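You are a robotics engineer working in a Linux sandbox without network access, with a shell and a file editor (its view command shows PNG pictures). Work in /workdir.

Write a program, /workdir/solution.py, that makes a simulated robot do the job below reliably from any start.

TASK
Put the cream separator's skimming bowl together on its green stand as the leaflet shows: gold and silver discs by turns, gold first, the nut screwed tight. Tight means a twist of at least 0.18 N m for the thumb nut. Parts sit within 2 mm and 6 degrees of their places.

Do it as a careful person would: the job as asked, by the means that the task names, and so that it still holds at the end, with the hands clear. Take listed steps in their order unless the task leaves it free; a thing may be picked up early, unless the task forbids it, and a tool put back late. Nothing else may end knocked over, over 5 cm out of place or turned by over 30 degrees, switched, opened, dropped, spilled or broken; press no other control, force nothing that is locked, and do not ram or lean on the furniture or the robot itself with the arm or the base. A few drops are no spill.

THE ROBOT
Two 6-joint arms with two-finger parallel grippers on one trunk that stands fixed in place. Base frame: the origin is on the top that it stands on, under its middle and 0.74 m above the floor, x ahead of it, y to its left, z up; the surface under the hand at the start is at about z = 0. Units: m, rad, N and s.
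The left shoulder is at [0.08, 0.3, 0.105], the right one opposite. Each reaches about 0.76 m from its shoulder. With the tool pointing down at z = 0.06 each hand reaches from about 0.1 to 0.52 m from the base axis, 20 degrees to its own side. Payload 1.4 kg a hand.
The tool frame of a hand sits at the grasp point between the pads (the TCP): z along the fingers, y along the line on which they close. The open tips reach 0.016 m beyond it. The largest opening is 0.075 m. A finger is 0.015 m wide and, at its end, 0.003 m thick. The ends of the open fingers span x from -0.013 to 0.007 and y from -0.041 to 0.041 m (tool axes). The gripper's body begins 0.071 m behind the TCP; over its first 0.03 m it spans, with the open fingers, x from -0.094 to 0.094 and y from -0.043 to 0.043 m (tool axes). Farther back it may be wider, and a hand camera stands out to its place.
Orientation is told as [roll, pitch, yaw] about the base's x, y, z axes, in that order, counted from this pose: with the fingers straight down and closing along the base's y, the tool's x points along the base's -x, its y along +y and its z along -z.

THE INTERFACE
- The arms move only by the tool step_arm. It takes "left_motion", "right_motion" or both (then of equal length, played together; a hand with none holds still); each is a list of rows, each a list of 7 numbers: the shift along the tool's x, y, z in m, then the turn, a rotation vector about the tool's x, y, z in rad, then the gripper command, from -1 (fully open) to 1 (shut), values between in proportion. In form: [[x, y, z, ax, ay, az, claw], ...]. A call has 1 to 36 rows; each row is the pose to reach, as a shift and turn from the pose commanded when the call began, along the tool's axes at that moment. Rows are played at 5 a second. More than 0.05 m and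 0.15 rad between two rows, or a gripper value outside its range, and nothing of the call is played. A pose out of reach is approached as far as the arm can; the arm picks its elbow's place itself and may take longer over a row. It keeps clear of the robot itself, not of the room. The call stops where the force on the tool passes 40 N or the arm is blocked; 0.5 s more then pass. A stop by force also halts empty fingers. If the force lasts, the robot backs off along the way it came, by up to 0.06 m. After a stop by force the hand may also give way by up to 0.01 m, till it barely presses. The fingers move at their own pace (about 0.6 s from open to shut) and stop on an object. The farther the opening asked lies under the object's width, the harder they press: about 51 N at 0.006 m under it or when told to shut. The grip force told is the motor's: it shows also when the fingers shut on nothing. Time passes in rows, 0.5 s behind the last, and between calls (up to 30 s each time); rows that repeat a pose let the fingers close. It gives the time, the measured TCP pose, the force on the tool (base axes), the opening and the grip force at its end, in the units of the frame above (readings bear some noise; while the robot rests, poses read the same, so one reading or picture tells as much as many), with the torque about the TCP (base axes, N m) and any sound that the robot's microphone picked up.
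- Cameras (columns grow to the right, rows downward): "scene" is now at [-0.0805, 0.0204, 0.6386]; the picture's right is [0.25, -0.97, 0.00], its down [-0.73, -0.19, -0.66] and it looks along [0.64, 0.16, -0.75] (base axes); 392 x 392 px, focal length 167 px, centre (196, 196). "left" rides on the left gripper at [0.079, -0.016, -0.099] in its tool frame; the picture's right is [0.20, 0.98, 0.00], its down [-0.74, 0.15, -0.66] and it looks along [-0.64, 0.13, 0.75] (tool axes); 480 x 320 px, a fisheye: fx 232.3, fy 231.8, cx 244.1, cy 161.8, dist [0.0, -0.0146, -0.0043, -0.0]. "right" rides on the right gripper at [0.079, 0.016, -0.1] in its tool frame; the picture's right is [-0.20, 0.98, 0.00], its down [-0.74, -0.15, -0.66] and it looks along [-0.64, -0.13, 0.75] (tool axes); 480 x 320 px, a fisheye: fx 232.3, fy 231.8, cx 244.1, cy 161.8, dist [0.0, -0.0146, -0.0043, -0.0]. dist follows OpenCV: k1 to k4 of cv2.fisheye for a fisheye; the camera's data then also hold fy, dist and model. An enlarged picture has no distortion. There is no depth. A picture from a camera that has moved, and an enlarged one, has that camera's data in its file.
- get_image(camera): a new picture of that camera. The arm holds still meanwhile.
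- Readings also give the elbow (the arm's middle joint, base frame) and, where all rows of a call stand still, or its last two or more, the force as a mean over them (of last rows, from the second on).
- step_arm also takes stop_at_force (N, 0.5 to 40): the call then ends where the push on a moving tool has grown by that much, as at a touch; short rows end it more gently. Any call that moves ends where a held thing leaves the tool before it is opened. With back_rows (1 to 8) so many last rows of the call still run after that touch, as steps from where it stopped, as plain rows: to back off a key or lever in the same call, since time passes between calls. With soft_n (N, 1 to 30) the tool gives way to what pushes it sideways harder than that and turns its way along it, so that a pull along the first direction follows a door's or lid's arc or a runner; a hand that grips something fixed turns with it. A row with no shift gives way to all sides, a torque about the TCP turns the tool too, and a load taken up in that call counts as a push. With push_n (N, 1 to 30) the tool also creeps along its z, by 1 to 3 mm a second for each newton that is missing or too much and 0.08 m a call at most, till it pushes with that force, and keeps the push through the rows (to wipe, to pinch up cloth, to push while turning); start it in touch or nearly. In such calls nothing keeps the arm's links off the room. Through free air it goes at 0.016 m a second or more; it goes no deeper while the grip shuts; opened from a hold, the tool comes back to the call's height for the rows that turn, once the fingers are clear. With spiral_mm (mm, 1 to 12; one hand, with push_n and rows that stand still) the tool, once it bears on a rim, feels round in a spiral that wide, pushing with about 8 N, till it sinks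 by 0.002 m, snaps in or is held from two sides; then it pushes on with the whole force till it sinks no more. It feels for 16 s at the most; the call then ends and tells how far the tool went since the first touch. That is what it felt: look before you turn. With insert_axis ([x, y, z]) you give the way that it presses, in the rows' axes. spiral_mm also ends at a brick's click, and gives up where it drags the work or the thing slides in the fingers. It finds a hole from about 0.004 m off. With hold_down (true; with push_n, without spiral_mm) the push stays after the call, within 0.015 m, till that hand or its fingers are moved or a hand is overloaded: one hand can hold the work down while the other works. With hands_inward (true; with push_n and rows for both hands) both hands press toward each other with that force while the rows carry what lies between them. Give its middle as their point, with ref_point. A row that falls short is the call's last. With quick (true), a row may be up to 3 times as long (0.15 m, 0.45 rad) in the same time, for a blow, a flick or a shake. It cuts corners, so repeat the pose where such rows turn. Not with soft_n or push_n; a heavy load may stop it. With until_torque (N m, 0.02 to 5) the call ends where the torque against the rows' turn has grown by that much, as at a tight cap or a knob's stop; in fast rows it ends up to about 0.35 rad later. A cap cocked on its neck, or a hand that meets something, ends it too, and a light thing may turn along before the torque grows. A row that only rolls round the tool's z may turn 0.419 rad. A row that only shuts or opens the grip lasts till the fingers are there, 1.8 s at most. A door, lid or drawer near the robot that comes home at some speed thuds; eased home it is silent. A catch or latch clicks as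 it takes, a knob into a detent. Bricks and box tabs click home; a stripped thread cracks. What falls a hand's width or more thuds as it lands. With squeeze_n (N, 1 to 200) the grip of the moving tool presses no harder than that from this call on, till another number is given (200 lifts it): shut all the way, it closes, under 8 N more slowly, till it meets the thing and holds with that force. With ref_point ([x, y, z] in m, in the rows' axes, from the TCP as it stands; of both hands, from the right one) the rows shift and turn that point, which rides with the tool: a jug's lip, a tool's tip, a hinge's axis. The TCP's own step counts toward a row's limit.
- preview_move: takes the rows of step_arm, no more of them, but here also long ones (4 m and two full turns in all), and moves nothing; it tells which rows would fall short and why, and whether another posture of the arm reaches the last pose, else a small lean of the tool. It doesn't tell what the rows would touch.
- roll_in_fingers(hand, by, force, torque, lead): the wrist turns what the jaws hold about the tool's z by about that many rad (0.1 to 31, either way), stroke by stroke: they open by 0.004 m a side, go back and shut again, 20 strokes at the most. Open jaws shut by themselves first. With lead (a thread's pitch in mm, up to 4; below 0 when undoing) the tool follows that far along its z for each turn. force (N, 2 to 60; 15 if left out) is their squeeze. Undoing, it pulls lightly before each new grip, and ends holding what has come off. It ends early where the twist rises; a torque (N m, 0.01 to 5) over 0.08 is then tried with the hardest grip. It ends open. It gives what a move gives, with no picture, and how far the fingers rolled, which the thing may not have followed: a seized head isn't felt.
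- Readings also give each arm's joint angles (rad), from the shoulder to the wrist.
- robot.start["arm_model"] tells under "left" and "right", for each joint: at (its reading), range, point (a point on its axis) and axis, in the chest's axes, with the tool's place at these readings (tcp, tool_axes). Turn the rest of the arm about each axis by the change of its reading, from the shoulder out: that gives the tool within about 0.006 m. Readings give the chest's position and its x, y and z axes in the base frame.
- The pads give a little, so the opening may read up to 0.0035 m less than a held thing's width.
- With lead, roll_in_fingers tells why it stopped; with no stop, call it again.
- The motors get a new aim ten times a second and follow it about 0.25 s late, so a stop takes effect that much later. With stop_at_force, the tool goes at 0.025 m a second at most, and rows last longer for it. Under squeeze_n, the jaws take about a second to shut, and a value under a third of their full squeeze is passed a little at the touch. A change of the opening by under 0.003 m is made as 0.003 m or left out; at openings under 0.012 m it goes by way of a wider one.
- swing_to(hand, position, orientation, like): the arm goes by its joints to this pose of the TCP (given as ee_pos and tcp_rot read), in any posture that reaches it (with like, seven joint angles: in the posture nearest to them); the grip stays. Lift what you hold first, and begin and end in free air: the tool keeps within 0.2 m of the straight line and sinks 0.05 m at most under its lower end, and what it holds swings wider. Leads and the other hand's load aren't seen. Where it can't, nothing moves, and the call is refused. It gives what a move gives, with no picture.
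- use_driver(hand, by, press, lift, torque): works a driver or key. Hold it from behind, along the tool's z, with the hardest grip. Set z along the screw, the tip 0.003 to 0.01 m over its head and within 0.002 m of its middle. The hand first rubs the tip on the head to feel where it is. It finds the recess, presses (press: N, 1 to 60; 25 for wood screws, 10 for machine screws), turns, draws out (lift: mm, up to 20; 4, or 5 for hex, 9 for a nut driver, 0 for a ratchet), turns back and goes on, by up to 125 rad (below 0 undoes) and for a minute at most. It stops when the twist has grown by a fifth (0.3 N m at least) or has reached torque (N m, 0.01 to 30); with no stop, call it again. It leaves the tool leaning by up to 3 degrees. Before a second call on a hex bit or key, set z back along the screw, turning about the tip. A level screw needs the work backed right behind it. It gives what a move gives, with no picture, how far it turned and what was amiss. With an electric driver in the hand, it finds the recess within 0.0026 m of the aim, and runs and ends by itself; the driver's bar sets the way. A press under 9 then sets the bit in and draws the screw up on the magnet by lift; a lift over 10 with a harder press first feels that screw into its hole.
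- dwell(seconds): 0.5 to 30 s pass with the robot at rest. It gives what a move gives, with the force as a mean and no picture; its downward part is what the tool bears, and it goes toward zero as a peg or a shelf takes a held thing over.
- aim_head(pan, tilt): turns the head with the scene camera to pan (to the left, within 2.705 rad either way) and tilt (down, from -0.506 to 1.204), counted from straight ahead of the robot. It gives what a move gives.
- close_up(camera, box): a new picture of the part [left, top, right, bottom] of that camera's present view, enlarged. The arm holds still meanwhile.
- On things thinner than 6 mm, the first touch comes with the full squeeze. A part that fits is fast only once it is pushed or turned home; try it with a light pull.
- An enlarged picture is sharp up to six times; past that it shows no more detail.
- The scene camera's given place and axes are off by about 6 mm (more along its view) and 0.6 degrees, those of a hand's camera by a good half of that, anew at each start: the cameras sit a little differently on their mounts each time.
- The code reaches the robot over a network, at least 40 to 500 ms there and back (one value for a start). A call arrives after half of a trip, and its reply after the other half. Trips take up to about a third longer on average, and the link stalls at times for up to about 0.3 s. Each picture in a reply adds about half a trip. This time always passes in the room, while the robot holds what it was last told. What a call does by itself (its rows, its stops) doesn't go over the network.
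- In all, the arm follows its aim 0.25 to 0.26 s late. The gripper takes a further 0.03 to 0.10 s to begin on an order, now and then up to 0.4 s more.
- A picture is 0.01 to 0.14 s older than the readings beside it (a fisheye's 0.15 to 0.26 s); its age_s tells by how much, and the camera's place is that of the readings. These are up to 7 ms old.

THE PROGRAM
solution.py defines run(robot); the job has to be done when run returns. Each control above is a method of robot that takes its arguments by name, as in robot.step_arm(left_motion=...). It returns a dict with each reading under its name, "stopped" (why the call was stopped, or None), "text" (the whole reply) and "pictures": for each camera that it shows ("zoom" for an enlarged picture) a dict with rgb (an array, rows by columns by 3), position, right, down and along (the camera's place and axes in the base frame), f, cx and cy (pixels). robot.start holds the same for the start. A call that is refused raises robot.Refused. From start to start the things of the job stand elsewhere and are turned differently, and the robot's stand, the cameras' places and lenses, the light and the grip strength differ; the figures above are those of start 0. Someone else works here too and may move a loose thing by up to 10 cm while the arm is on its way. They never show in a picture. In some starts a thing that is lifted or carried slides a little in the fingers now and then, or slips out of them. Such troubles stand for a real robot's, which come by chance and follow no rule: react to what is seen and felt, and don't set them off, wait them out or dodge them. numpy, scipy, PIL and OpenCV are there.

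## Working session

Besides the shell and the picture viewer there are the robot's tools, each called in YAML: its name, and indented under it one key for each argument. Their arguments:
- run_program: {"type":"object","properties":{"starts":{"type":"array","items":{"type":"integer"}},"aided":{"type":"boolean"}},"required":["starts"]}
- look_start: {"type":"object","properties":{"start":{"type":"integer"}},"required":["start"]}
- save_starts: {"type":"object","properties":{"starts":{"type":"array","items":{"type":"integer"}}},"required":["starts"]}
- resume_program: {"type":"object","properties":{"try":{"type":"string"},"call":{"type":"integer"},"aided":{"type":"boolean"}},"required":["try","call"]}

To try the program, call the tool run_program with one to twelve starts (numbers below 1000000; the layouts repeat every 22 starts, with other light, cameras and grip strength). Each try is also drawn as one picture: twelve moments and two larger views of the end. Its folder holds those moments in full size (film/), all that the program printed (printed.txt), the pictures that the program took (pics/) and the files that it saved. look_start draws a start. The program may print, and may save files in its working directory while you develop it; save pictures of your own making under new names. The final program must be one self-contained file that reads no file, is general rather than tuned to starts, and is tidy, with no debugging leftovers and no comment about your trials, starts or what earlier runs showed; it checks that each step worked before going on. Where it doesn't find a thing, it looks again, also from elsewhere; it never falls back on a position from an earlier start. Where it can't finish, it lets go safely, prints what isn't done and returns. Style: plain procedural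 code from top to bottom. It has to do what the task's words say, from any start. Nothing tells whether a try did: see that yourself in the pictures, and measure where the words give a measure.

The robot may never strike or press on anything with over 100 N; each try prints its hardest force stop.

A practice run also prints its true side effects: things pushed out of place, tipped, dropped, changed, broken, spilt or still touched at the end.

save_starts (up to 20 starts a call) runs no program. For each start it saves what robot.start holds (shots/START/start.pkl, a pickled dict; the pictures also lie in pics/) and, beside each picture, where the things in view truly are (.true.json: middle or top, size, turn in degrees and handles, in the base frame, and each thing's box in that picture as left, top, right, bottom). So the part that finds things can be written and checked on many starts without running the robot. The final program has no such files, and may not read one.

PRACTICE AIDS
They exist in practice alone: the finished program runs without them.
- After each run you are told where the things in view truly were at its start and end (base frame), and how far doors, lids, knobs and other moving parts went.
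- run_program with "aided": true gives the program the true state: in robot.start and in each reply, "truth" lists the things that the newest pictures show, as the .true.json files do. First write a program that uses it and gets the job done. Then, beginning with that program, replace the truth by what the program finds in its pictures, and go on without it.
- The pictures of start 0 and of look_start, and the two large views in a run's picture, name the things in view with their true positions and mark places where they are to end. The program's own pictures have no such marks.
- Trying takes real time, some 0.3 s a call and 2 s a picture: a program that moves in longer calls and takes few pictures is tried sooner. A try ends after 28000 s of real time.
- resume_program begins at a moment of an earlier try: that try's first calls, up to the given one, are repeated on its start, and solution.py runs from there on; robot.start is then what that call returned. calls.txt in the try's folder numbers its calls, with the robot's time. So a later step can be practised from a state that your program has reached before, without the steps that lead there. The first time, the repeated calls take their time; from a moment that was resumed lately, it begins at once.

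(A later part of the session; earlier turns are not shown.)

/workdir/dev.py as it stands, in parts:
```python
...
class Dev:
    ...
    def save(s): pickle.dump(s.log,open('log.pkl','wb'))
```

run_program:
  starts: [20,21,24,27]

```text
start 20: the program ran to its end; ended at 550 s after 273 calls; force stops 1, the hardest at 40 N; side effects: none; picture: runs/022_start20/film.png
truly, at the start (base frame, m): bowl stand middle [0.388, 0.049, 0.061], turned 98.0 degrees; rubber ring middle [0.287, -0.214, 0.02], turned -90.0 degrees; distributor middle [0.382, -0.214, 0.037], turned -90.0 degrees; studded disc middle [0.235, 0.309, 0.014], turned -172.0 degrees; plain disc middle [0.377, 0.213, 0.026], turned -50.0 degrees; studded disc middle [0.467, 0.213, 0.026], turned -10.0 degrees; plain disc middle [0.287, 0.213, 0.026], turned 30.0 degrees; studded disc middle [0.223, -0.118, 0.013], turned 116.0 degrees; plain disc middle [0.467, 0.303, 0.026], turned 110.0 degrees; studded disc middle [0.377, 0.303, 0.026], turned 150.0 degrees; plain disc middle [0.321, -0.147, 0.016], turned -88.0 degrees; dividing disc middle [0.467, -0.124, 0.033], turned -90.0 degrees; bowl hood middle [0.526, -0.289, 0.039], turned -130.0 degrees; thumb nut middle [0.361, -0.276, 0.015], turned -10.0 degrees; disc board middle [0.377, 0.258, 0.019], turned -90.0 degrees; hood board middle [0.377, -0.21, 0.019], turned -90.0 degrees
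truly, at the end (base frame, m): bowl stand middle [0.388, 0.049, 0.061], turned 98.0 degrees; distributor middle [0.388, 0.05, 0.07], turned -71.0 degrees; studded disc middle [0.388, 0.05, 0.072], turned 98.0 degrees; plain disc middle [0.389, 0.05, 0.055], turned -72.0 degrees; studded disc middle [0.389, 0.05, 0.052], turned -35.0 degrees; plain disc middle [0.389, 0.049, 0.069], turned 7.0 degrees; plain disc middle [0.388, 0.049, 0.062], turned 64.0 degrees; studded disc middle [0.388, 0.049, 0.058], turned 102.0 degrees; plain disc middle [0.326, -0.11, 0.016], turned -161.0 degrees; dividing disc middle [0.464, -0.124, 0.033], turned -90.0 degrees; bowl hood middle [0.525, -0.289, 0.039], turned -130.0 degrees; thumb nut middle [0.359, -0.277, 0.015], turned -10.0 degrees; green t-shirt middle [0.442, 0.518, 0.038], its own corners (two of the hem, then the upper outer ends) [[0.372, 0.519, 0.006], [0.429, 0.518, 0.005], [0.469, 0.424, 0.005], [0.382, 0.6, 0.009]], the middle of its top edge [0.534, 0.512, 0.006], 21% lying open; wash pan middle [0.435, 0.515, 0.038], turned -90.0 degrees; disc board middle [0.377, 0.258, 0.019], turned -90.0 degrees; hood board middle [0.374, -0.211, 0.019], turned -90.0 degrees
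Trying again: stopped in row 1 (left hand): the held thing left the tool; the commanded pose is now the measured one
Trying again: stopped in row 7 (right hand): the held thing left the tool; the commanded pose is now the measured one
Trying again: stopped in row 22 (right hand): the force on the tool passed its limit at 40 N (the readings are from after the stop); the commanded pose is now the measured one
Trying again: the disc is not where it was
Trying again: the disc is not where it was
Trying again: the disc is not where it was
Trying again: the disc is not where it was
Stopped: the disc does not go on. Not done: disc, divider, hood, nut

start 21: the program ran to its end; ended at 790 s after 383 calls; force stops 0; side effects: none; picture: runs/022_start21/film.png
truly, at the start (base frame, m): bowl stand middle [0.407, 0.013, 0.061], turned -6.0 degrees; rubber ring middle [0.264, -0.219, 0.02], turned -89.0 degrees; distributor middle [0.346, -0.225, 0.037], turned 62.0 degrees; studded disc middle [0.267, 0.308, 0.026], turned -91.0 degrees; plain disc middle [0.355, 0.216, 0.026], turned -51.0 degrees; studded disc middle [0.445, 0.215, 0.026], turned -11.0 degrees; plain disc middle [0.265, 0.218, 0.026], turned 29.0 degrees; studded disc middle [0.23, -0.061, 0.008], turned -157.0 degrees; plain disc middle [0.507, 0.312, 0.013], turned -60.0 degrees; studded disc middle [0.357, 0.306, 0.026], turned 149.0 degrees; plain disc middle [0.352, -0.127, 0.026], turned -169.0 degrees; dividing disc middle [0.442, -0.125, 0.033], turned -89.0 degrees; bowl hood middle [0.509, -0.275, 0.039], turned -73.0 degrees; thumb nut middle [0.326, -0.299, 0.015], turned -89.0 degrees; disc board middle [0.356, 0.261, 0.019], turned -91.0 degrees; hood board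 middle [0.354, -0.213, 0.019], turned -89.0 degrees
truly, at the end (base frame, m): bowl stand middle [0.407, 0.013, 0.061], turned -6.0 degrees; rubber ring middle [0.407, 0.012, 0.038], turned -64.0 degrees; studded disc middle [0.406, 0.014, 0.066], turned -173.0 degrees; plain disc middle [0.406, 0.014, 0.055], turned -76.0 degrees; studded disc middle [0.406, 0.014, 0.052], turned -51.0 degrees; plain disc middle [0.406, 0.014, 0.069], turned -30.0 degrees; plain disc middle [0.407, 0.014, 0.076], turned -112.0 degrees; studded disc middle [0.406, 0.014, 0.059], turned 99.0 degrees; bowl hood middle [0.407, 0.013, 0.074], turned -39.0 degrees; thumb nut middle [0.407, 0.013, 0.115], turned -69.0 degrees; green t-shirt middle [0.442, 0.518, 0.038], its own corners (two of the hem, then the upper outer ends) [[0.372, 0.519, 0.006], [0.429, 0.518, 0.005], [0.469, 0.424, 0.005], [0.382, 0.6, 0.009]], the middle of its top edge [0.534, 0.512, 0.006], 21% lying open; wash pan middle [0.435, 0.515, 0.038], turned -90.0 degrees; disc board middle [0.356, 0.263, 0.019], turned -91.0 degrees; hood board middle [0.353, -0.213, 0.019], turned -89.0 degrees
Trying again: the distributor is not where it was
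Trying again: the disc slipped out
Trying again: stopped in row 7 (left hand): the held thing left the tool; the commanded pose is now the measured one
Trying again: the disc is not where it was
Trying again: the disc is not where it was
The bowl is together and its nut is tight.

start 24: the program ran to its end; ended at 590 s after 303 calls; force stops 0; side effects: none; picture: runs/022_start24/film.png
truly, at the start (base frame, m): bowl stand middle [0.403, 0.051, 0.061], turned 101.0 degrees; rubber ring middle [0.287, -0.214, 0.02], turned -90.0 degrees; distributor middle [0.382, -0.214, 0.037], turned -90.0 degrees; studded disc middle [0.249, 0.324, 0.016], turned 110.0 degrees; plain disc middle [0.376, 0.217, 0.026], turned -50.0 degrees; studded disc middle [0.466, 0.217, 0.026], turned -10.0 degrees; plain disc middle [0.286, 0.216, 0.026], turned 30.0 degrees; studded disc middle [0.224, -0.17, 0.013], turned -117.0 degrees; plain disc middle [0.465, 0.307, 0.026], turned 110.0 degrees; studded disc middle [0.375, 0.307, 0.026], turned 150.0 degrees; plain disc middle [0.377, -0.124, 0.026], turned -170.0 degrees; dividing disc middle [0.474, -0.077, 0.022], turned -159.0 degrees; bowl hood middle [0.48, -0.293, 0.042], turned 33.0 degrees; thumb nut middle [0.312, -0.273, 0.015], turned 91.0 degrees; disc board middle [0.375, 0.262, 0.019], turned -90.0 degrees; hood board middle [0.377, -0.21, 0.019], turned -90.0 degrees
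truly, at the end (base frame, m): bowl stand middle [0.403, 0.051, 0.061], turned 101.0 degrees; studded disc middle [0.404, 0.051, 0.073], turned -37.0 degrees; plain disc middle [0.404, 0.051, 0.062], turned -71.0 degrees; studded disc middle [0.404, 0.051, 0.052], turned -35.0 degrees; plain disc middle [0.404, 0.051, 0.076], turned -5.0 degrees; plain disc middle [0.404, 0.051, 0.069], turned 64.0 degrees; studded disc middle [0.404, 0.051, 0.059], turned 103.0 degrees; dividing disc middle [0.404, 0.051, 0.087], turned -172.0 degrees; bowl hood middle [0.403, 0.051, 0.074], turned 71.0 degrees; thumb nut middle [0.403, 0.051, 0.115], turned 77.0 degrees; green t-shirt middle [0.442, 0.518, 0.038], its own corners (two of the hem, then the upper outer ends) [[0.372, 0.519, 0.006], [0.429, 0.518, 0.005], [0.469, 0.424, 0.005], [0.382, 0.6, 0.009]], the middle of its top edge [0.534, 0.512, 0.006], 21% lying open; wash pan middle [0.435, 0.515, 0.038], turned -90.0 degrees; disc board middle [0.376, 0.262, 0.019], turned -90.0 degrees; hood board middle [0.377, -0.21, 0.019], turned -90.0 degrees
The bowl is together and its nut is tight.

start 27: the program ran to its end; ended at 621 s after 302 calls; force stops 0; side effects: none; picture: runs/022_start27/film.png
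truly, at the start (base frame, m): bowl stand middle [0.385, 0.03, 0.061], turned 139.0 degrees; rubber ring middle [0.287, -0.214, 0.02], turned -90.0 degrees; distributor middle [0.382, -0.214, 0.037], turned -90.0 degrees; studded disc middle [0.287, 0.303, 0.026], turned -90.0 degrees; plain disc middle [0.377, 0.213, 0.026], turned -50.0 degrees; studded disc middle [0.462, 0.172, 0.016], turned 164.0 degrees; plain disc middle [0.287, 0.213, 0.026], turned 30.0 degrees; studded disc middle [0.226, -0.097, 0.012], turned -157.0 degrees; plain disc middle [0.467, 0.303, 0.026], turned 110.0 degrees; studded disc middle [0.377, 0.303, 0.026], turned 150.0 degrees; plain disc middle [0.377, -0.124, 0.026], turned -170.0 degrees; dividing disc middle [0.467, -0.124, 0.033], turned -90.0 degrees; bowl hood middle [0.423, -0.3, 0.042], turned -57.0 degrees; thumb nut middle [0.347, -0.295, 0.015], turned -90.0 degrees; disc board middle [0.377, 0.258, 0.019], turned -90.0 degrees; hood board middle [0.377, -0.21, 0.019], turned -90.0 degrees
truly, at the end (base frame, m): bowl stand middle [0.385, 0.035, 0.061], turned 136.0 degrees; rubber ring middle [0.386, 0.035, 0.038], turned -17.0 degrees; studded disc middle [0.385, 0.036, 0.059], turned -160.0 degrees; plain disc middle [0.385, 0.036, 0.055], turned -74.0 degrees; studded disc middle [0.386, 0.036, 0.066], turned 80.0 degrees; plain disc middle [0.385, 0.036, 0.076], turned -8.0 degrees; plain disc middle [0.386, 0.036, 0.062], turned 63.0 degrees; studded disc middle [0.385, 0.036, 0.052], turned 110.0 degrees; dividing disc middle [0.385, 0.036, 0.087], turned -38.0 degrees; bowl hood middle [0.386, 0.036, 0.074], turned -19.0 degrees; thumb nut middle [0.385, 0.035, 0.115], turned -77.0 degrees; green t-shirt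 middle [0.442, 0.518, 0.038], its own corners (two of the hem, then the upper outer ends) [[0.372, 0.519, 0.006], [0.429, 0.518, 0.005], [0.469, 0.424, 0.005], [0.382, 0.6, 0.009]], the middle of its top edge [0.534, 0.512, 0.006], 21% lying open; wash pan middle [0.435, 0.515, 0.038], turned -90.0 degrees; disc board middle [0.377, 0.258, 0.019], turned -90.0 degrees; hood board middle [0.377, -0.21, 0.019], turned -90.0 degrees
The bowl is together and its nut is tight.
```

View /workdir/runs/022_start20/film.png

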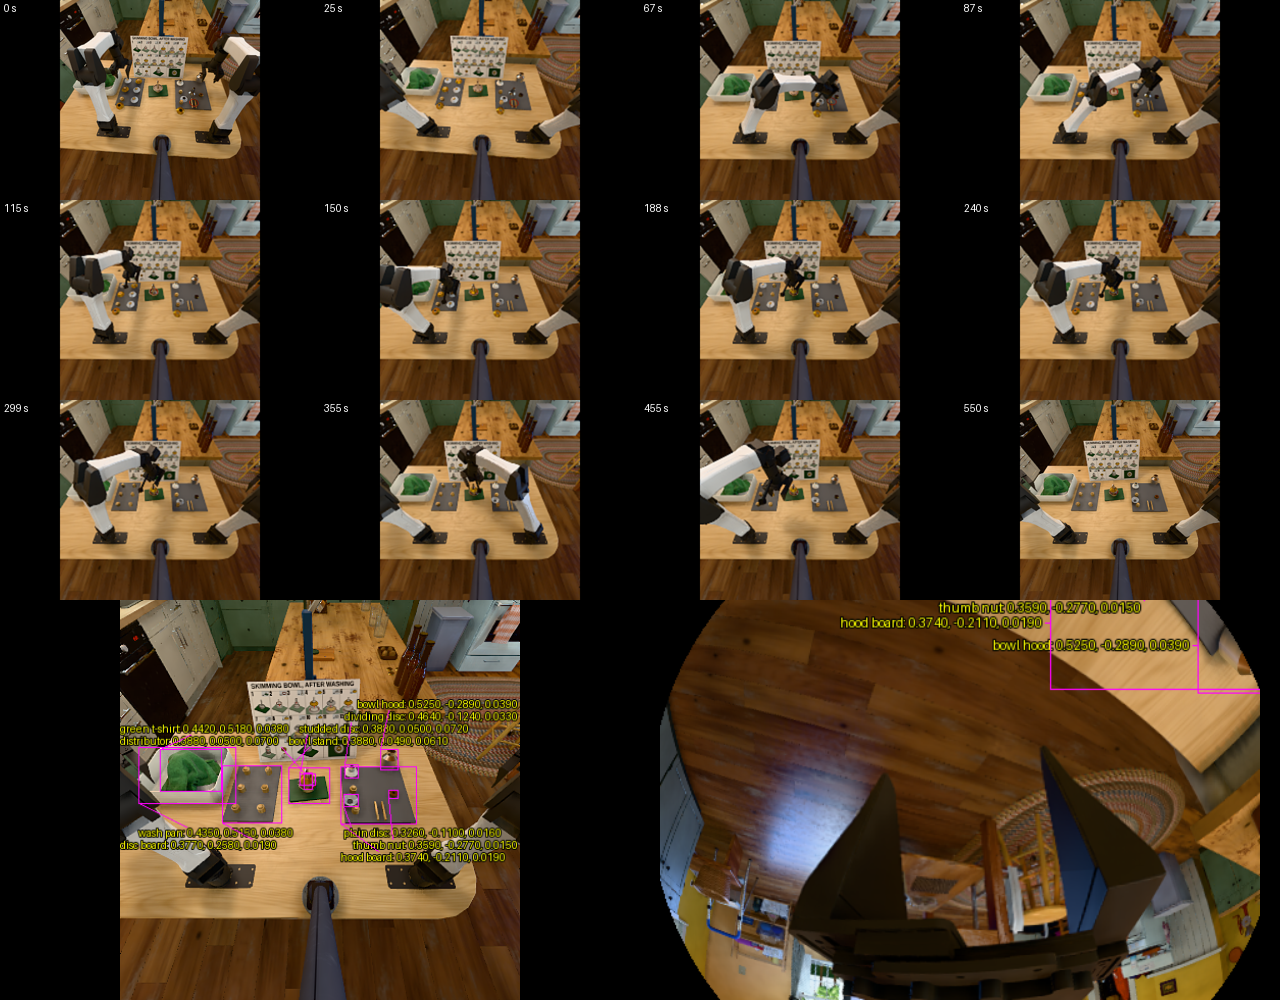

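```bash
cd /workdir; ls runs/022_start20 runs/022_start20/pics | head -40; ls runs/022_start20/pics | wc -l; head -c 1500 runs/022_start20/calls.txt; cat runs/022_start20/printed.txt
```

```text
runs/022_start20:
calls.txt
film
film.png
pics
printed.txt
solution.py

runs/022_start20/pics:
000_left.json
000_left.png
000_right.json
000_right.png
000_scene.json
000_scene.png
001_zoom.json
001_zoom.png
004_zoom.json
004_zoom.png
007_zoom.json
007_zoom.png
010_zoom.json
010_zoom.png
014_zoom.json
014_zoom.png
015_zoom.json
015_zoom.png
016_zoom.json
016_zoom.png
017_zoom.json
017_zoom.png
018_zoom.json
018_zoom.png
019_zoom.json
019_zoom.png
022_zoom.json
022_zoom.png
025_zoom.json
025_zoom.png
028_zoom.json
236
1 0.1 s close_up
2 5.5 s step_arm
3 5.7 s close_up
4 12.3 s step_arm
5 12.5 s close_up
6 18.1 s step_arm
7 18.3 s close_up
8 25.1 s step_arm
9 26.3 s aim_head
10 26.7 s close_up
11 27.0 s close_up
12 27.2 s close_up
13 27.5 s close_up
14 27.8 s close_up
15 28.0 s close_up
16 46.5 s step_arm
17 46.7 s close_up
18 54.5 s step_arm
19 54.6 s close_up
20 60.8 s step_arm
21 60.9 s close_up
22 62.6 s step_arm
23 65.0 s step_arm
24 66.5 s step_arm
25 70.2 s step_arm
26 70.4 s close_up
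27 72.6 s step_arm
28 72.7 s close_up
29 76.0 s step_arm
30 76.1 s close_up
31 78.1 s step_arm
32 78.3 s close_up
33 79.9 s step_arm
34 81.0 s step_arm
35 82.5 s step_arm
36 82.7 s close_up
37 87.2 s step_arm
38 87.4 s close_up
39 92.6 s step_arm
40 92.8 s close_up
41 94.3 s step_arm
42 96.4 s step_arm
43 97.9 s step_arm
44 101.6 s step_arm
45 101.7 s close_up
46 104.2 s step_arm
47 106.6 s step_arm
48 107.7 s step_arm
49 109.2 s step_arm
50 109.4 s close_up
51 115.3 s step_arm
52 115.5 s close_up
53 119.4 s step_arm
54 119.6 s close_up
55 121.2 s step_arm
56 122.9 s step_arm
57 124.4 s step_arm
58 127.3 s step_arm
59 127.5 s close_up
60 130.0 s step_arm
61 130.2 s close_up
62 132.8 s step_arm
63 134.3 s step_arm
64 135.8 s step_arm
65 136.0 s close_up
66 141.6 s step_arm
67 141.8 s close_up
68 146.2 s step_arm
69 146.4 s close_up
70 148.1 s step_arm
71 149.7 s step_arm
72 151.2 s step_arm
73 154.1 s step_arm
74 154.3 s close_up
75 156.9 s step_arm
76 157.1 s close_up
77 159.5 s step_arm
78 160.4 s stepTrying again: stopped in row 1 (left hand): the held thing left the tool; the commanded pose is now the measured one
Trying again: stopped in row 7 (right hand): the held thing left the tool; the commanded pose is now the measured one
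Trying again: stopped in row 22 (right hand): the force on the tool passed its limit at 40 N (the readings are from after the stop); the commanded pose is now the measured one
Trying again: the disc is not where it was
Trying again: the disc is not where it was
Trying again: the disc is not where it was
Trying again: the disc is not where it was
Stopped: the disc does not go on. Not done: disc, divider, hood, nut
```

```bash
cd /workdir && awk '$2>295' runs/022_start20/calls.txt | tr '\n' ';' | head -c 3500; echo; ls runs/022_start20/pics/*.png | tail -70 | xargs -n1 basename | tr '\n' ' '; cat runs/022_start20/pics/001_zoom.json; cat tools_m.py; cat tmp/sol_dev.py
```

```text
154 296.0 s step_arm;155 297.1 s step_arm;156 298.6 s step_arm;157 298.8 s close_up;158 303.3 s step_arm;159 303.5 s close_up;160 307.1 s step_arm;161 307.3 s close_up;162 308.9 s step_arm;163 313.0 s step_arm;164 314.1 s step_arm;165 315.6 s step_arm;166 323.2 s step_arm;167 324.4 s aim_head;168 324.5 s close_up;169 324.8 s close_up;170 325.1 s close_up;171 325.3 s close_up;172 325.6 s close_up;173 325.8 s close_up;174 336.6 s step_arm;175 336.8 s close_up;176 340.9 s step_arm;177 341.1 s close_up;178 345.0 s step_arm;179 345.1 s close_up;180 346.8 s step_arm;181 348.4 s step_arm;182 350.0 s step_arm;183 352.5 s step_arm;184 354.8 s step_arm;185 355.0 s close_up;186 362.5 s step_arm;187 363.6 s aim_head;188 363.8 s close_up;189 364.1 s close_up;190 364.4 s close_up;191 364.6 s close_up;192 364.9 s close_up;193 365.2 s close_up;194 377.4 s step_arm;195 378.5 s step_arm;196 380.2 s step_arm;197 385.6 s step_arm;198 386.7 s aim_head;199 386.9 s close_up;200 387.2 s close_up;201 387.4 s close_up;202 387.7 s close_up;203 388.0 s close_up;204 388.2 s close_up;205 401.1 s step_arm;206 401.2 s close_up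;207 403.2 s step_arm;208 404.6 s step_arm;209 408.9 s step_arm;210 410.1 s aim_head;211 410.3 s close_up;212 410.6 s close_up;213 410.8 s close_up;214 411.1 s close_up;215 411.3 s close_up;216 411.6 s close_up;217 425.4 s step_arm;218 425.6 s close_up;219 429.7 s step_arm;220 429.8 s close_up;221 432.2 s step_arm;222 433.7 s step_arm;223 440.4 s step_arm;224 441.6 s aim_head;225 441.8 s close_up;226 442.1 s close_up;227 442.3 s close_up;228 442.6 s close_up;229 442.8 s close_up;230 443.1 s close_up;231 454.9 s step_arm;232 455.1 s close_up;233 458.5 s step_arm;234 458.6 s close_up;235 462.7 s step_arm;236 462.9 s close_up;237 466.7 s step_arm;238 466.9 s close_up;239 471.2 s step_arm;240 475.1 s step_arm;241 475.3 s close_up;242 480.6 s step_arm;243 486.2 s step_arm;244 486.4 s close_up;245 488.7 s step_arm;246 490.2 s step_arm;247 495.3 s step_arm;248 496.5 s aim_head;249 496.7 s close_up;250 496.9 s close_up;251 497.2 s close_up;252 497.4 s close_up;253 497.8 s close_up;254 498.1 s close_up;255 507.8 s step_arm;256 507.9 s close_up;257 511.1 s step_arm;258 511.3 s close_up;259 515.2 s step_arm;260 515.4 s close_up;261 518.9 s step_arm;262 519.1 s close_up;263 523.2 s step_arm;264 527.1 s step_arm;265 527.3 s close_up;266 532.1 s step_arm;267 538.1 s step_arm;268 538.2 s close_up;269 540.8 s step_arm;270 542.3 s step_arm;271 543.2 s step_arm;272 544.7 s step_arm;273 549.8 s step_arm;
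147_zoom.png 152_zoom.png 154_zoom.png 156_zoom.png 162_zoom.png 164_zoom.png 166_zoom.png 171_zoom.png 173_zoom.png 175_zoom.png 181_zoom.png 183_zoom.png 188_zoom.png 190_zoom.png 192_zoom.png 200_zoom.png 201_zoom.png 202_zoom.png 203_zoom.png 204_zoom.png 205_zoom.png 208_zoom.png 210_zoom.png 212_zoom.png 219_zoom.png 222_zoom.png 223_zoom.png 224_zoom.png 225_zoom.png 226_zoom.png 227_zoom.png 234_zoom.png 235_zoom.png 236_zoom.png 237_zoom.png 238_zoom.png 239_zoom.png 242_zoom.png 247_zoom.png 248_zoom.png 249_zoom.png 250_zoom.png 251_zoom.png 252_zoom.png 255_zoom.png 257_zoom.png 262_zoom.png 263_zoom.png 264_zoom.png 265_zoom.png 266_zoom.png 267_zoom.png 270_zoom.png 272_zoom.png 274_zoom.png 276_zoom.png 279_zoom.png 283_zoom.png 288_zoom.png 289_zoom.png 290_zoom.png 291_zoom.png 292_zoom.png 293_zoom.png 296_zoom.png 298_zoom.png 300_zoom.png 302_zoom.png 305_zoom.png 309_zoom.png {"position": [0.3202, 0.28, 0.2283], "right": [-0.2108, 0.9775, -0.0091], "down": [0.7315, 0.164, 0.6618], "along": [0.6485, 0.1328, -0.7495], "f": 496.8, "cx": 245.6, "cy": 264.9, "age_s": 0.179}import sys, numpy as np
from PIL import Image
# montage: out cols scale files...
out, cols, scale = sys.argv[1], int(sys.argv[2]), float(sys.argv[3])
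ims=[Image.open(f).convert('RGB') for f in sys.argv[4:]]
ims=[i.resize((int(i.width*scale),int(i.height*scale)),Image.LANCZOS) for i in ims]
w=max(i.width for i in ims); h=max(i.height for i in ims)
rows=(len(ims)+cols-1)//cols
M=Image.new('RGB',(w*cols,h*rows))
for k,i in enumerate(ims): M.paste(i,((k%cols)*w,(k//cols)*h))
M.save(out)
import sys; sys.path.insert(0,'/workdir')
from devtools import *
import traceback
def run(robot):
    spy=Spy(robot)
    try: core.run(spy)
    except Exception: spy.say(traceback.format_exc())
    spy.save()
```

```bash
cd /workdir && P=runs/022_start20/pics; python tools_m.py tmp/a.png 5 0.6 $(for n in 208 210 212 219 242 255 257 270 272 274 276 279 283 296 298 300 302 305 309; do echo $P/${n}_zoom.png; done)
```

```text
(no output)
```

View /workdir/tmp/a.png

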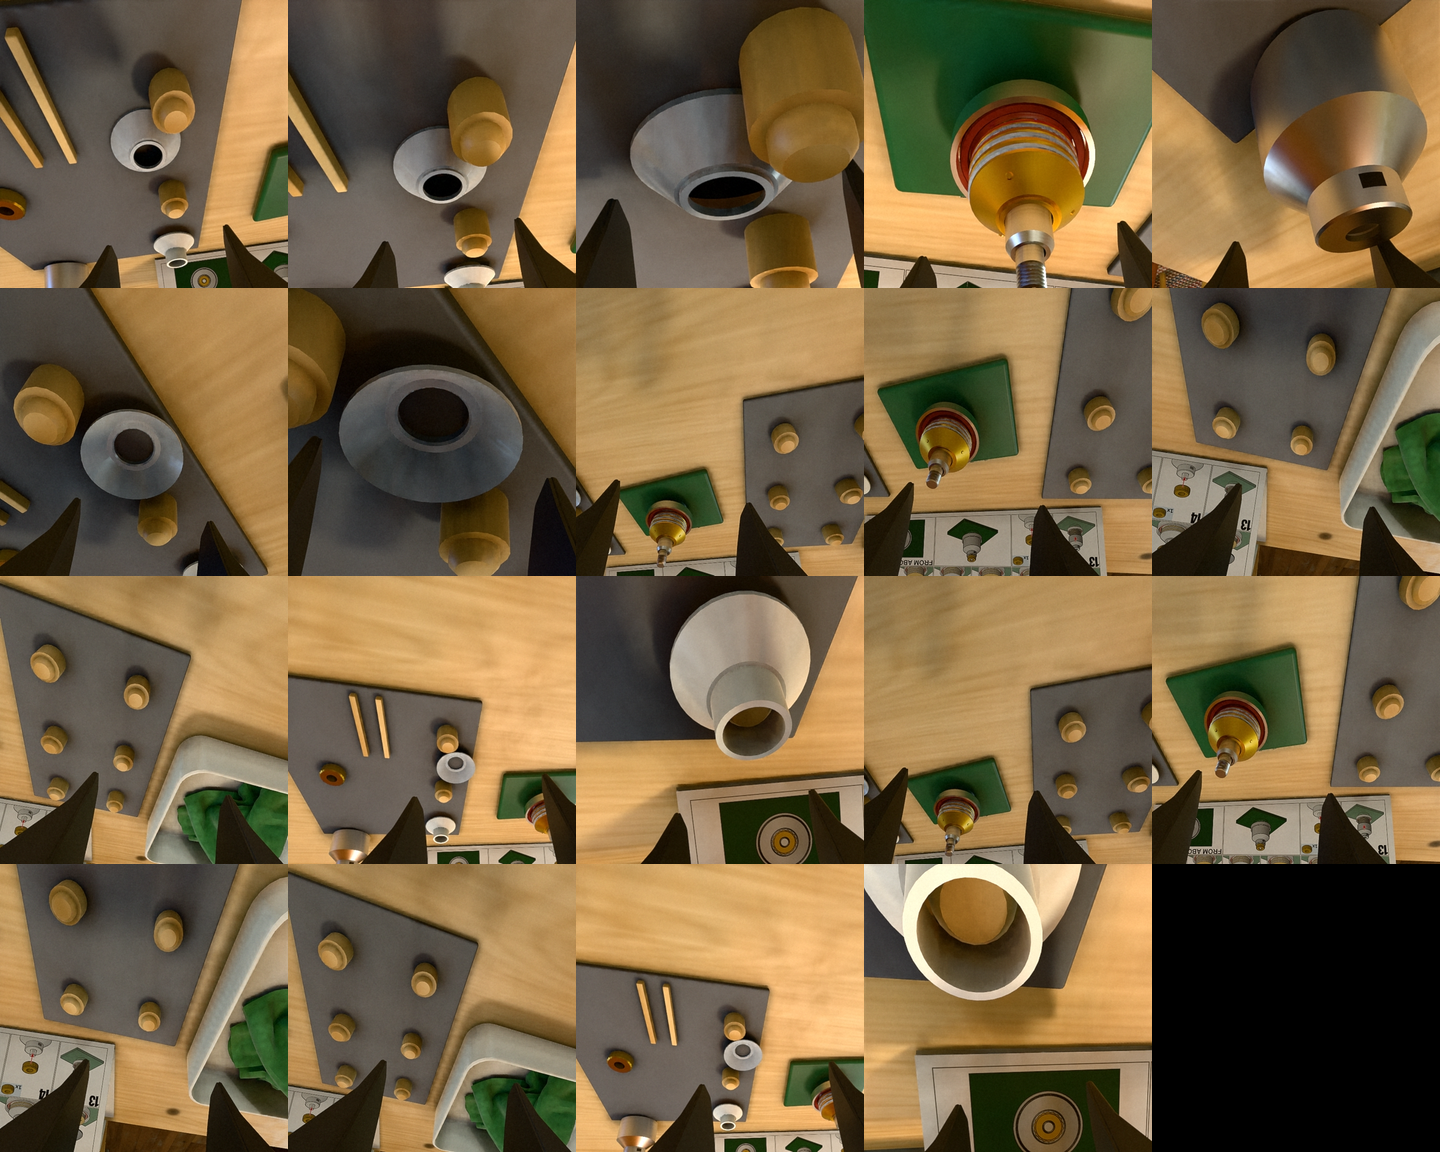

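```bash
cd /workdir && P=runs/022_start20/pics; python tools_m.py tmp/a.png 3 1.0 $(for n in 190 192 212 ; do echo $P/${n}_zoom.png; done); ls runs/022_start20/film; awk '{printf "%s:%s:%s ", $1,$2,substr($4,1,1)}' runs/022_start21/calls.txt | head -c 5000
```

```text
00_0s.png
01_25s.png
02_67s.png
03_87s.png
04_115s.png
05_150s.png
06_188s.png
07_240s.png
08_299s.png
09_355s.png
10_455s.png
11_550s.png
1:0.2:c 2:5.8:s 3:6.0:c 4:12.1:s 5:12.3:c 6:17.8:s 7:18.0:c 8:24.6:s 9:25.9:a 10:26.1:c 11:26.4:c 12:26.7:c 13:27.1:c 14:27.4:c 15:27.7:c 16:49.0:s 17:49.2:c 18:56.4:s 19:56.6:c 20:62.4:s 21:62.7:c 22:64.4:s 23:66.7:s 24:68.2:s 25:72.0:s 26:72.2:c 27:76.2:s 28:76.4:c 29:81.5:s 30:81.7:c 31:84.9:s 32:85.1:c 33:88.4:s 34:89.3:s 35:91.1:s 36:91.3:c 37:95.8:s 38:96.1:c 39:99.9:s 40:101.5:s 41:109.2:s 42:110.4:a 43:110.6:c 44:110.9:c 45:111.2:c 46:111.7:c 47:112.0:c 48:112.3:c 49:125.3:s 50:125.5:c 51:130.0:s 52:130.2:c 53:134.6:s 54:134.8:c 55:136.5:s 56:138.6:s 57:140.2:s 58:144.3:s 59:144.5:c 60:147.0:s 61:147.2:c 62:149.7:s 63:152.2:s 64:153.4:s 65:154.9:s 66:155.1:c 67:163.8:s 68:168.0:s 69:168.2:c 70:172.7:s 71:173.0:c 72:174.7:s 73:176.2:s 74:177.8:s 75:181.0:s 76:181.2:c 77:185.2:s 78:185.4:c 79:188.1:s 80:189.4:s 81:191.1:s 82:191.3:c 83:197.9:s 84:198.1:c 85:203.1:s 86:203.3:c 87:205.0:s 88:206.6:s 89:208.1:s 90:211.3:s 91:211.5:c 92:215.6:s 93:215.8:c 94:217.9:s 95:218.1:c 96:220.6:s 97:221.8:s 98:223.3:s 99:223.6:c 100:229.9:s 101:230.1:c 102:234.7:s 103:234.9:c 104:237.8:s 105:238.0:c 106:241.2:s 107:242.9:s 108:244.5:s 109:248.3:s 110:248.5:c 111:252.0:s 112:252.3:c 113:254.7:s 114:255.8:s 115:257.4:s 116:257.6:c 117:263.1:s 118:263.4:c 119:267.8:s 120:268.0:c 121:269.9:s 122:271.4:s 123:273.0:s 124:274.1:s 125:275.7:s 126:282.7:s 127:283.9:a 128:284.1:c 129:284.4:c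 130:284.7:c 131:285.0:c 132:285.3:c 133:285.6:c 134:301.3:s 135:301.5:c 136:305.1:s 137:305.3:c 138:306.9:s 139:308.6:s 140:310.3:s 141:313.1:s 142:313.3:c 143:316.0:s 144:316.2:c 145:318.5:s 146:319.6:s 147:321.1:s 148:321.4:c 149:328.4:s 150:331.8:s 151:332.0:c 152:336.6:s 153:336.8:c 154:338.8:s 155:338.9:c 156:340.7:s 157:342.4:s 158:344.0:s 159:348.3:s 160:348.5:c 161:352.6:s 162:352.8:c 163:355.9:s 164:357.0:s 165:358.6:s 166:358.8:c 167:364.1:s 168:364.3:c 169:368.6:s 170:368.8:c 171:370.6:s 172:372.1:s 173:373.6:s 174:376.9:s 175:379.3:s 176:379.5:c 177:386.9:s 178:388.2:a 179:388.4:c 180:388.7:c 181:389.1:c 182:389.4:c 183:389.7:c 184:390.1:c 185:405.7:s 186:405.9:c 187:410.0:s 188:410.2:c 189:412.1:s 190:412.3:c 191:414.0:s 192:415.8:s 193:417.3:s 194:420.5:s 195:420.7:c 196:422.8:s 197:423.0:c 198:425.5:s 199:425.7:c 200:427.8:s 201:428.9:s 202:430.5:s 203:430.8:c 204:435.1:s 205:435.4:c 206:438.9:s 207:439.1:c 208:441.0:s 209:441.2:c 210:442.9:s 211:444.7:s 212:446.2:s 213:449.6:s 214:449.8:c 215:452.6:s 216:452.8:c 217:454.9:s 218:455.1:c 219:457.2:s 220:458.1:s 221:459.6:s 222:459.8:c 223:466.4:s 224:470.5:s 225:470.7:c 226:474.8:s 227:475.1:c 228:477.1:s 229:478.6:s 230:482.9:s 231:484.1:a 232:484.4:c 233:484.7:c 234:485.0:c 235:485.3:c 236:485.6:c 237:486.0:c 238:496.5:s 239:496.7:c 240:500.5:s 241:500.8:c 242:503.0:s 243:504.5:s 244:508.9:s 245:510.0:a 246:510.2:c 247:510.6:c 248:510.9:c 249:511.2:c 250:511.5:c 251:511.9:c 252:523.4:s 253:523.6:c 254:527.0:s 255:527.2:c 256:529.0:s 257:530.7:s 258:532.2:s 259:536.2:s 260:536.4:c 261:538.9:s 262:539.1:c 263:540.9:s 264:542.0:s 265:543.6:s 266:543.8:c 267:549.7:s 268:554.8:s 269:555.0:c 270:558.7:s 271:558.9:c 272:560.9:s 273:561.1:c 274:562.9:s 275:565.2:s 276:566.8:s 277:569.5:s 278:569.7:c 279:571.8:s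 280:572.0:c 281:574.4:s 282:574.6:c 283:576.8:s 284:577.7:s 285:579.3:s 286:579.5:c 287:583.6:s 288:583.8:c 289:587.7:s 290:587.9:c 291:589.6:s 292:591.2:s 293:592.7:s 294:596.4:s 295:596.7:c 296:598.8:s 297:599.0:c 298:601.6:s 299:601.9:c 300:604.1:s 301:604.3:c 302:607.0:s 303:608.1:s 304:609.6:s 305:609.8:c 306:615.0:s 307:615.2:c 308:618.8:s 309:619.0:c 310:620.8:s 311:622.5:s 312:624.0:s 313:628.2:s 314:628.4:c 315:630.4:s 316:630.6:c 317:632.6:s 318:632.9:c 319:635.5:s 320:635.7:c 321:638.0:s 322:640.9:s 323:644.0:s 324:647.0:s 325:650.5:s 326:653.6:s 327:657.1:s 328:657.3:c 329:660.6:s 330:664.7:s 331:667.6:s 332:671.1:s 333:674.1:s 334:677.2:s 335:680.1:s 336:684.1:s 337:687.0:s 338:690.6:s 339:690.8:c 340:694.1:s 341:697.3:s 342:700.2:s 343:704.2:s 344:707.1:s 345:711.0:s 346:714.0:s 347:717.1:s 348:720.1:s 349:724.8:s 350:725.0:c 351:728.2:s 352:731.8:s 353:734.7:s 354:738.4:s 355:741.3:s 356:744.6:s 357:747.5:s 358:752.8:s 359:755.7:s 360:759.7:s 361:759.9:c 362:762.5:s 363:763.6:s 364:764.7:s 365:765.8:s 366:767.0:s 367:768.1:s 368:769.2:s 369:770.3:s 370:771.4:s 371:772.6:s 372:773.7:s 373:774.8:s 374:776.0:s 375:777.1:s 376:778.2:s 377:779.3:s 378:780.5:s 379:781.6:s 380:782.7:s 381:784.2:s 382:784.4:c 383:790.3:s 
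```

View /workdir/tmp/a.png

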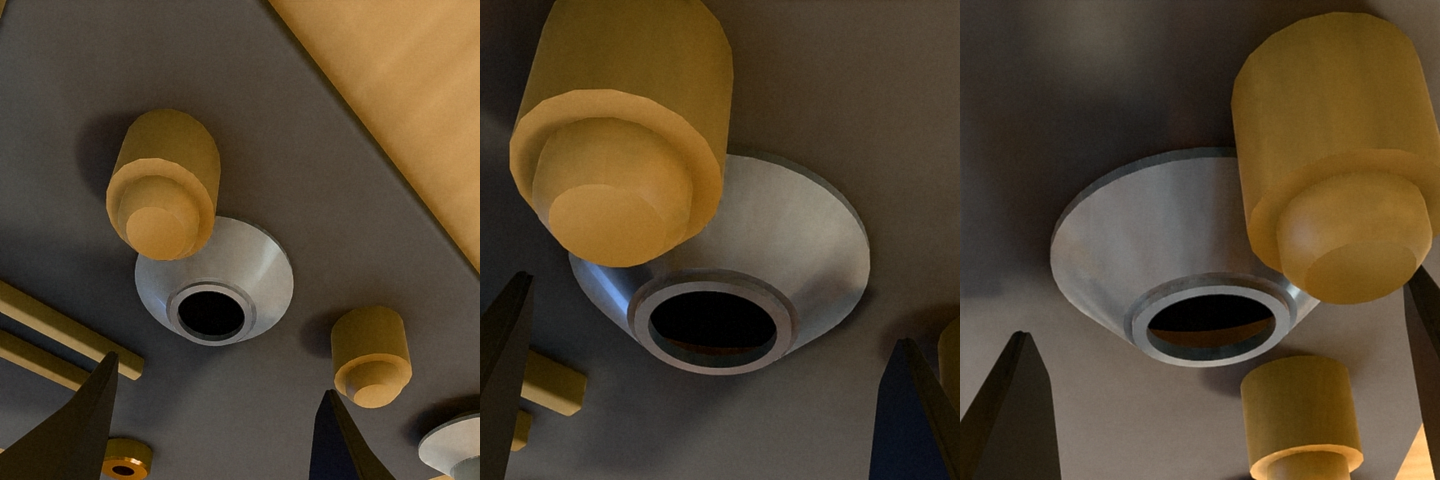

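```bash
cd /workdir && cat > tmp/pics.py <<'E'
import sys,glob,re,json
from PIL import Image, ImageDraw
# pics.py RUN cols size calls...  : montage of the close-ups of these calls (ranges a-b), hand cameras only unless 'h' given
run,cols,size=sys.argv[1],int(sys.argv[2]),int(sys.argv[3])
def pic_calls(run):
    calls=[l.split() for l in open(f'runs/{run}/calls.txt')]
    cu=[(int(c[0]),float(c[1])) for c in calls if c[3]=='close_up']
    files=sorted(glob.glob(f'runs/{run}/pics/*_zoom.png'))
    assert len(cu)==len(files),(len(cu),len(files))
    return {c:(f,t) for (c,t),f in zip(cu,files)}
m=pic_calls(run); want=[]
for a in sys.argv[4:]:
    if a=='h': continue
    lo,_,hi=a.partition('-'); want+=[c for c in range(int(lo),int(hi or lo)+1) if c in m]
ims=[]
for c in want:
    f,t=m[c]; j=json.load(open(f[:-3]+'json'))
    if j['position'][2]>0.5 and 'h' not in sys.argv: continue
    im=Image.open(f).convert('RGB').resize((size,size),Image.LANCZOS); ImageDraw.Draw(im).text((3,3),f'{c} {t}s',fill=(255,255,0)); ims.append(im)
M=Image.new('RGB',(size*cols,size*((len(ims)+cols-1)//cols)))
for k,i in enumerate(ims): M.paste(i,((k%cols)*size,(k//cols)*size))
M.save('tmp/a.png'); print(len(ims))
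E
python tmp/pics.py 022_start21 6 250 36-53 118-120 135-137 142 168-176 186-195 223-262
```

```text
24
```

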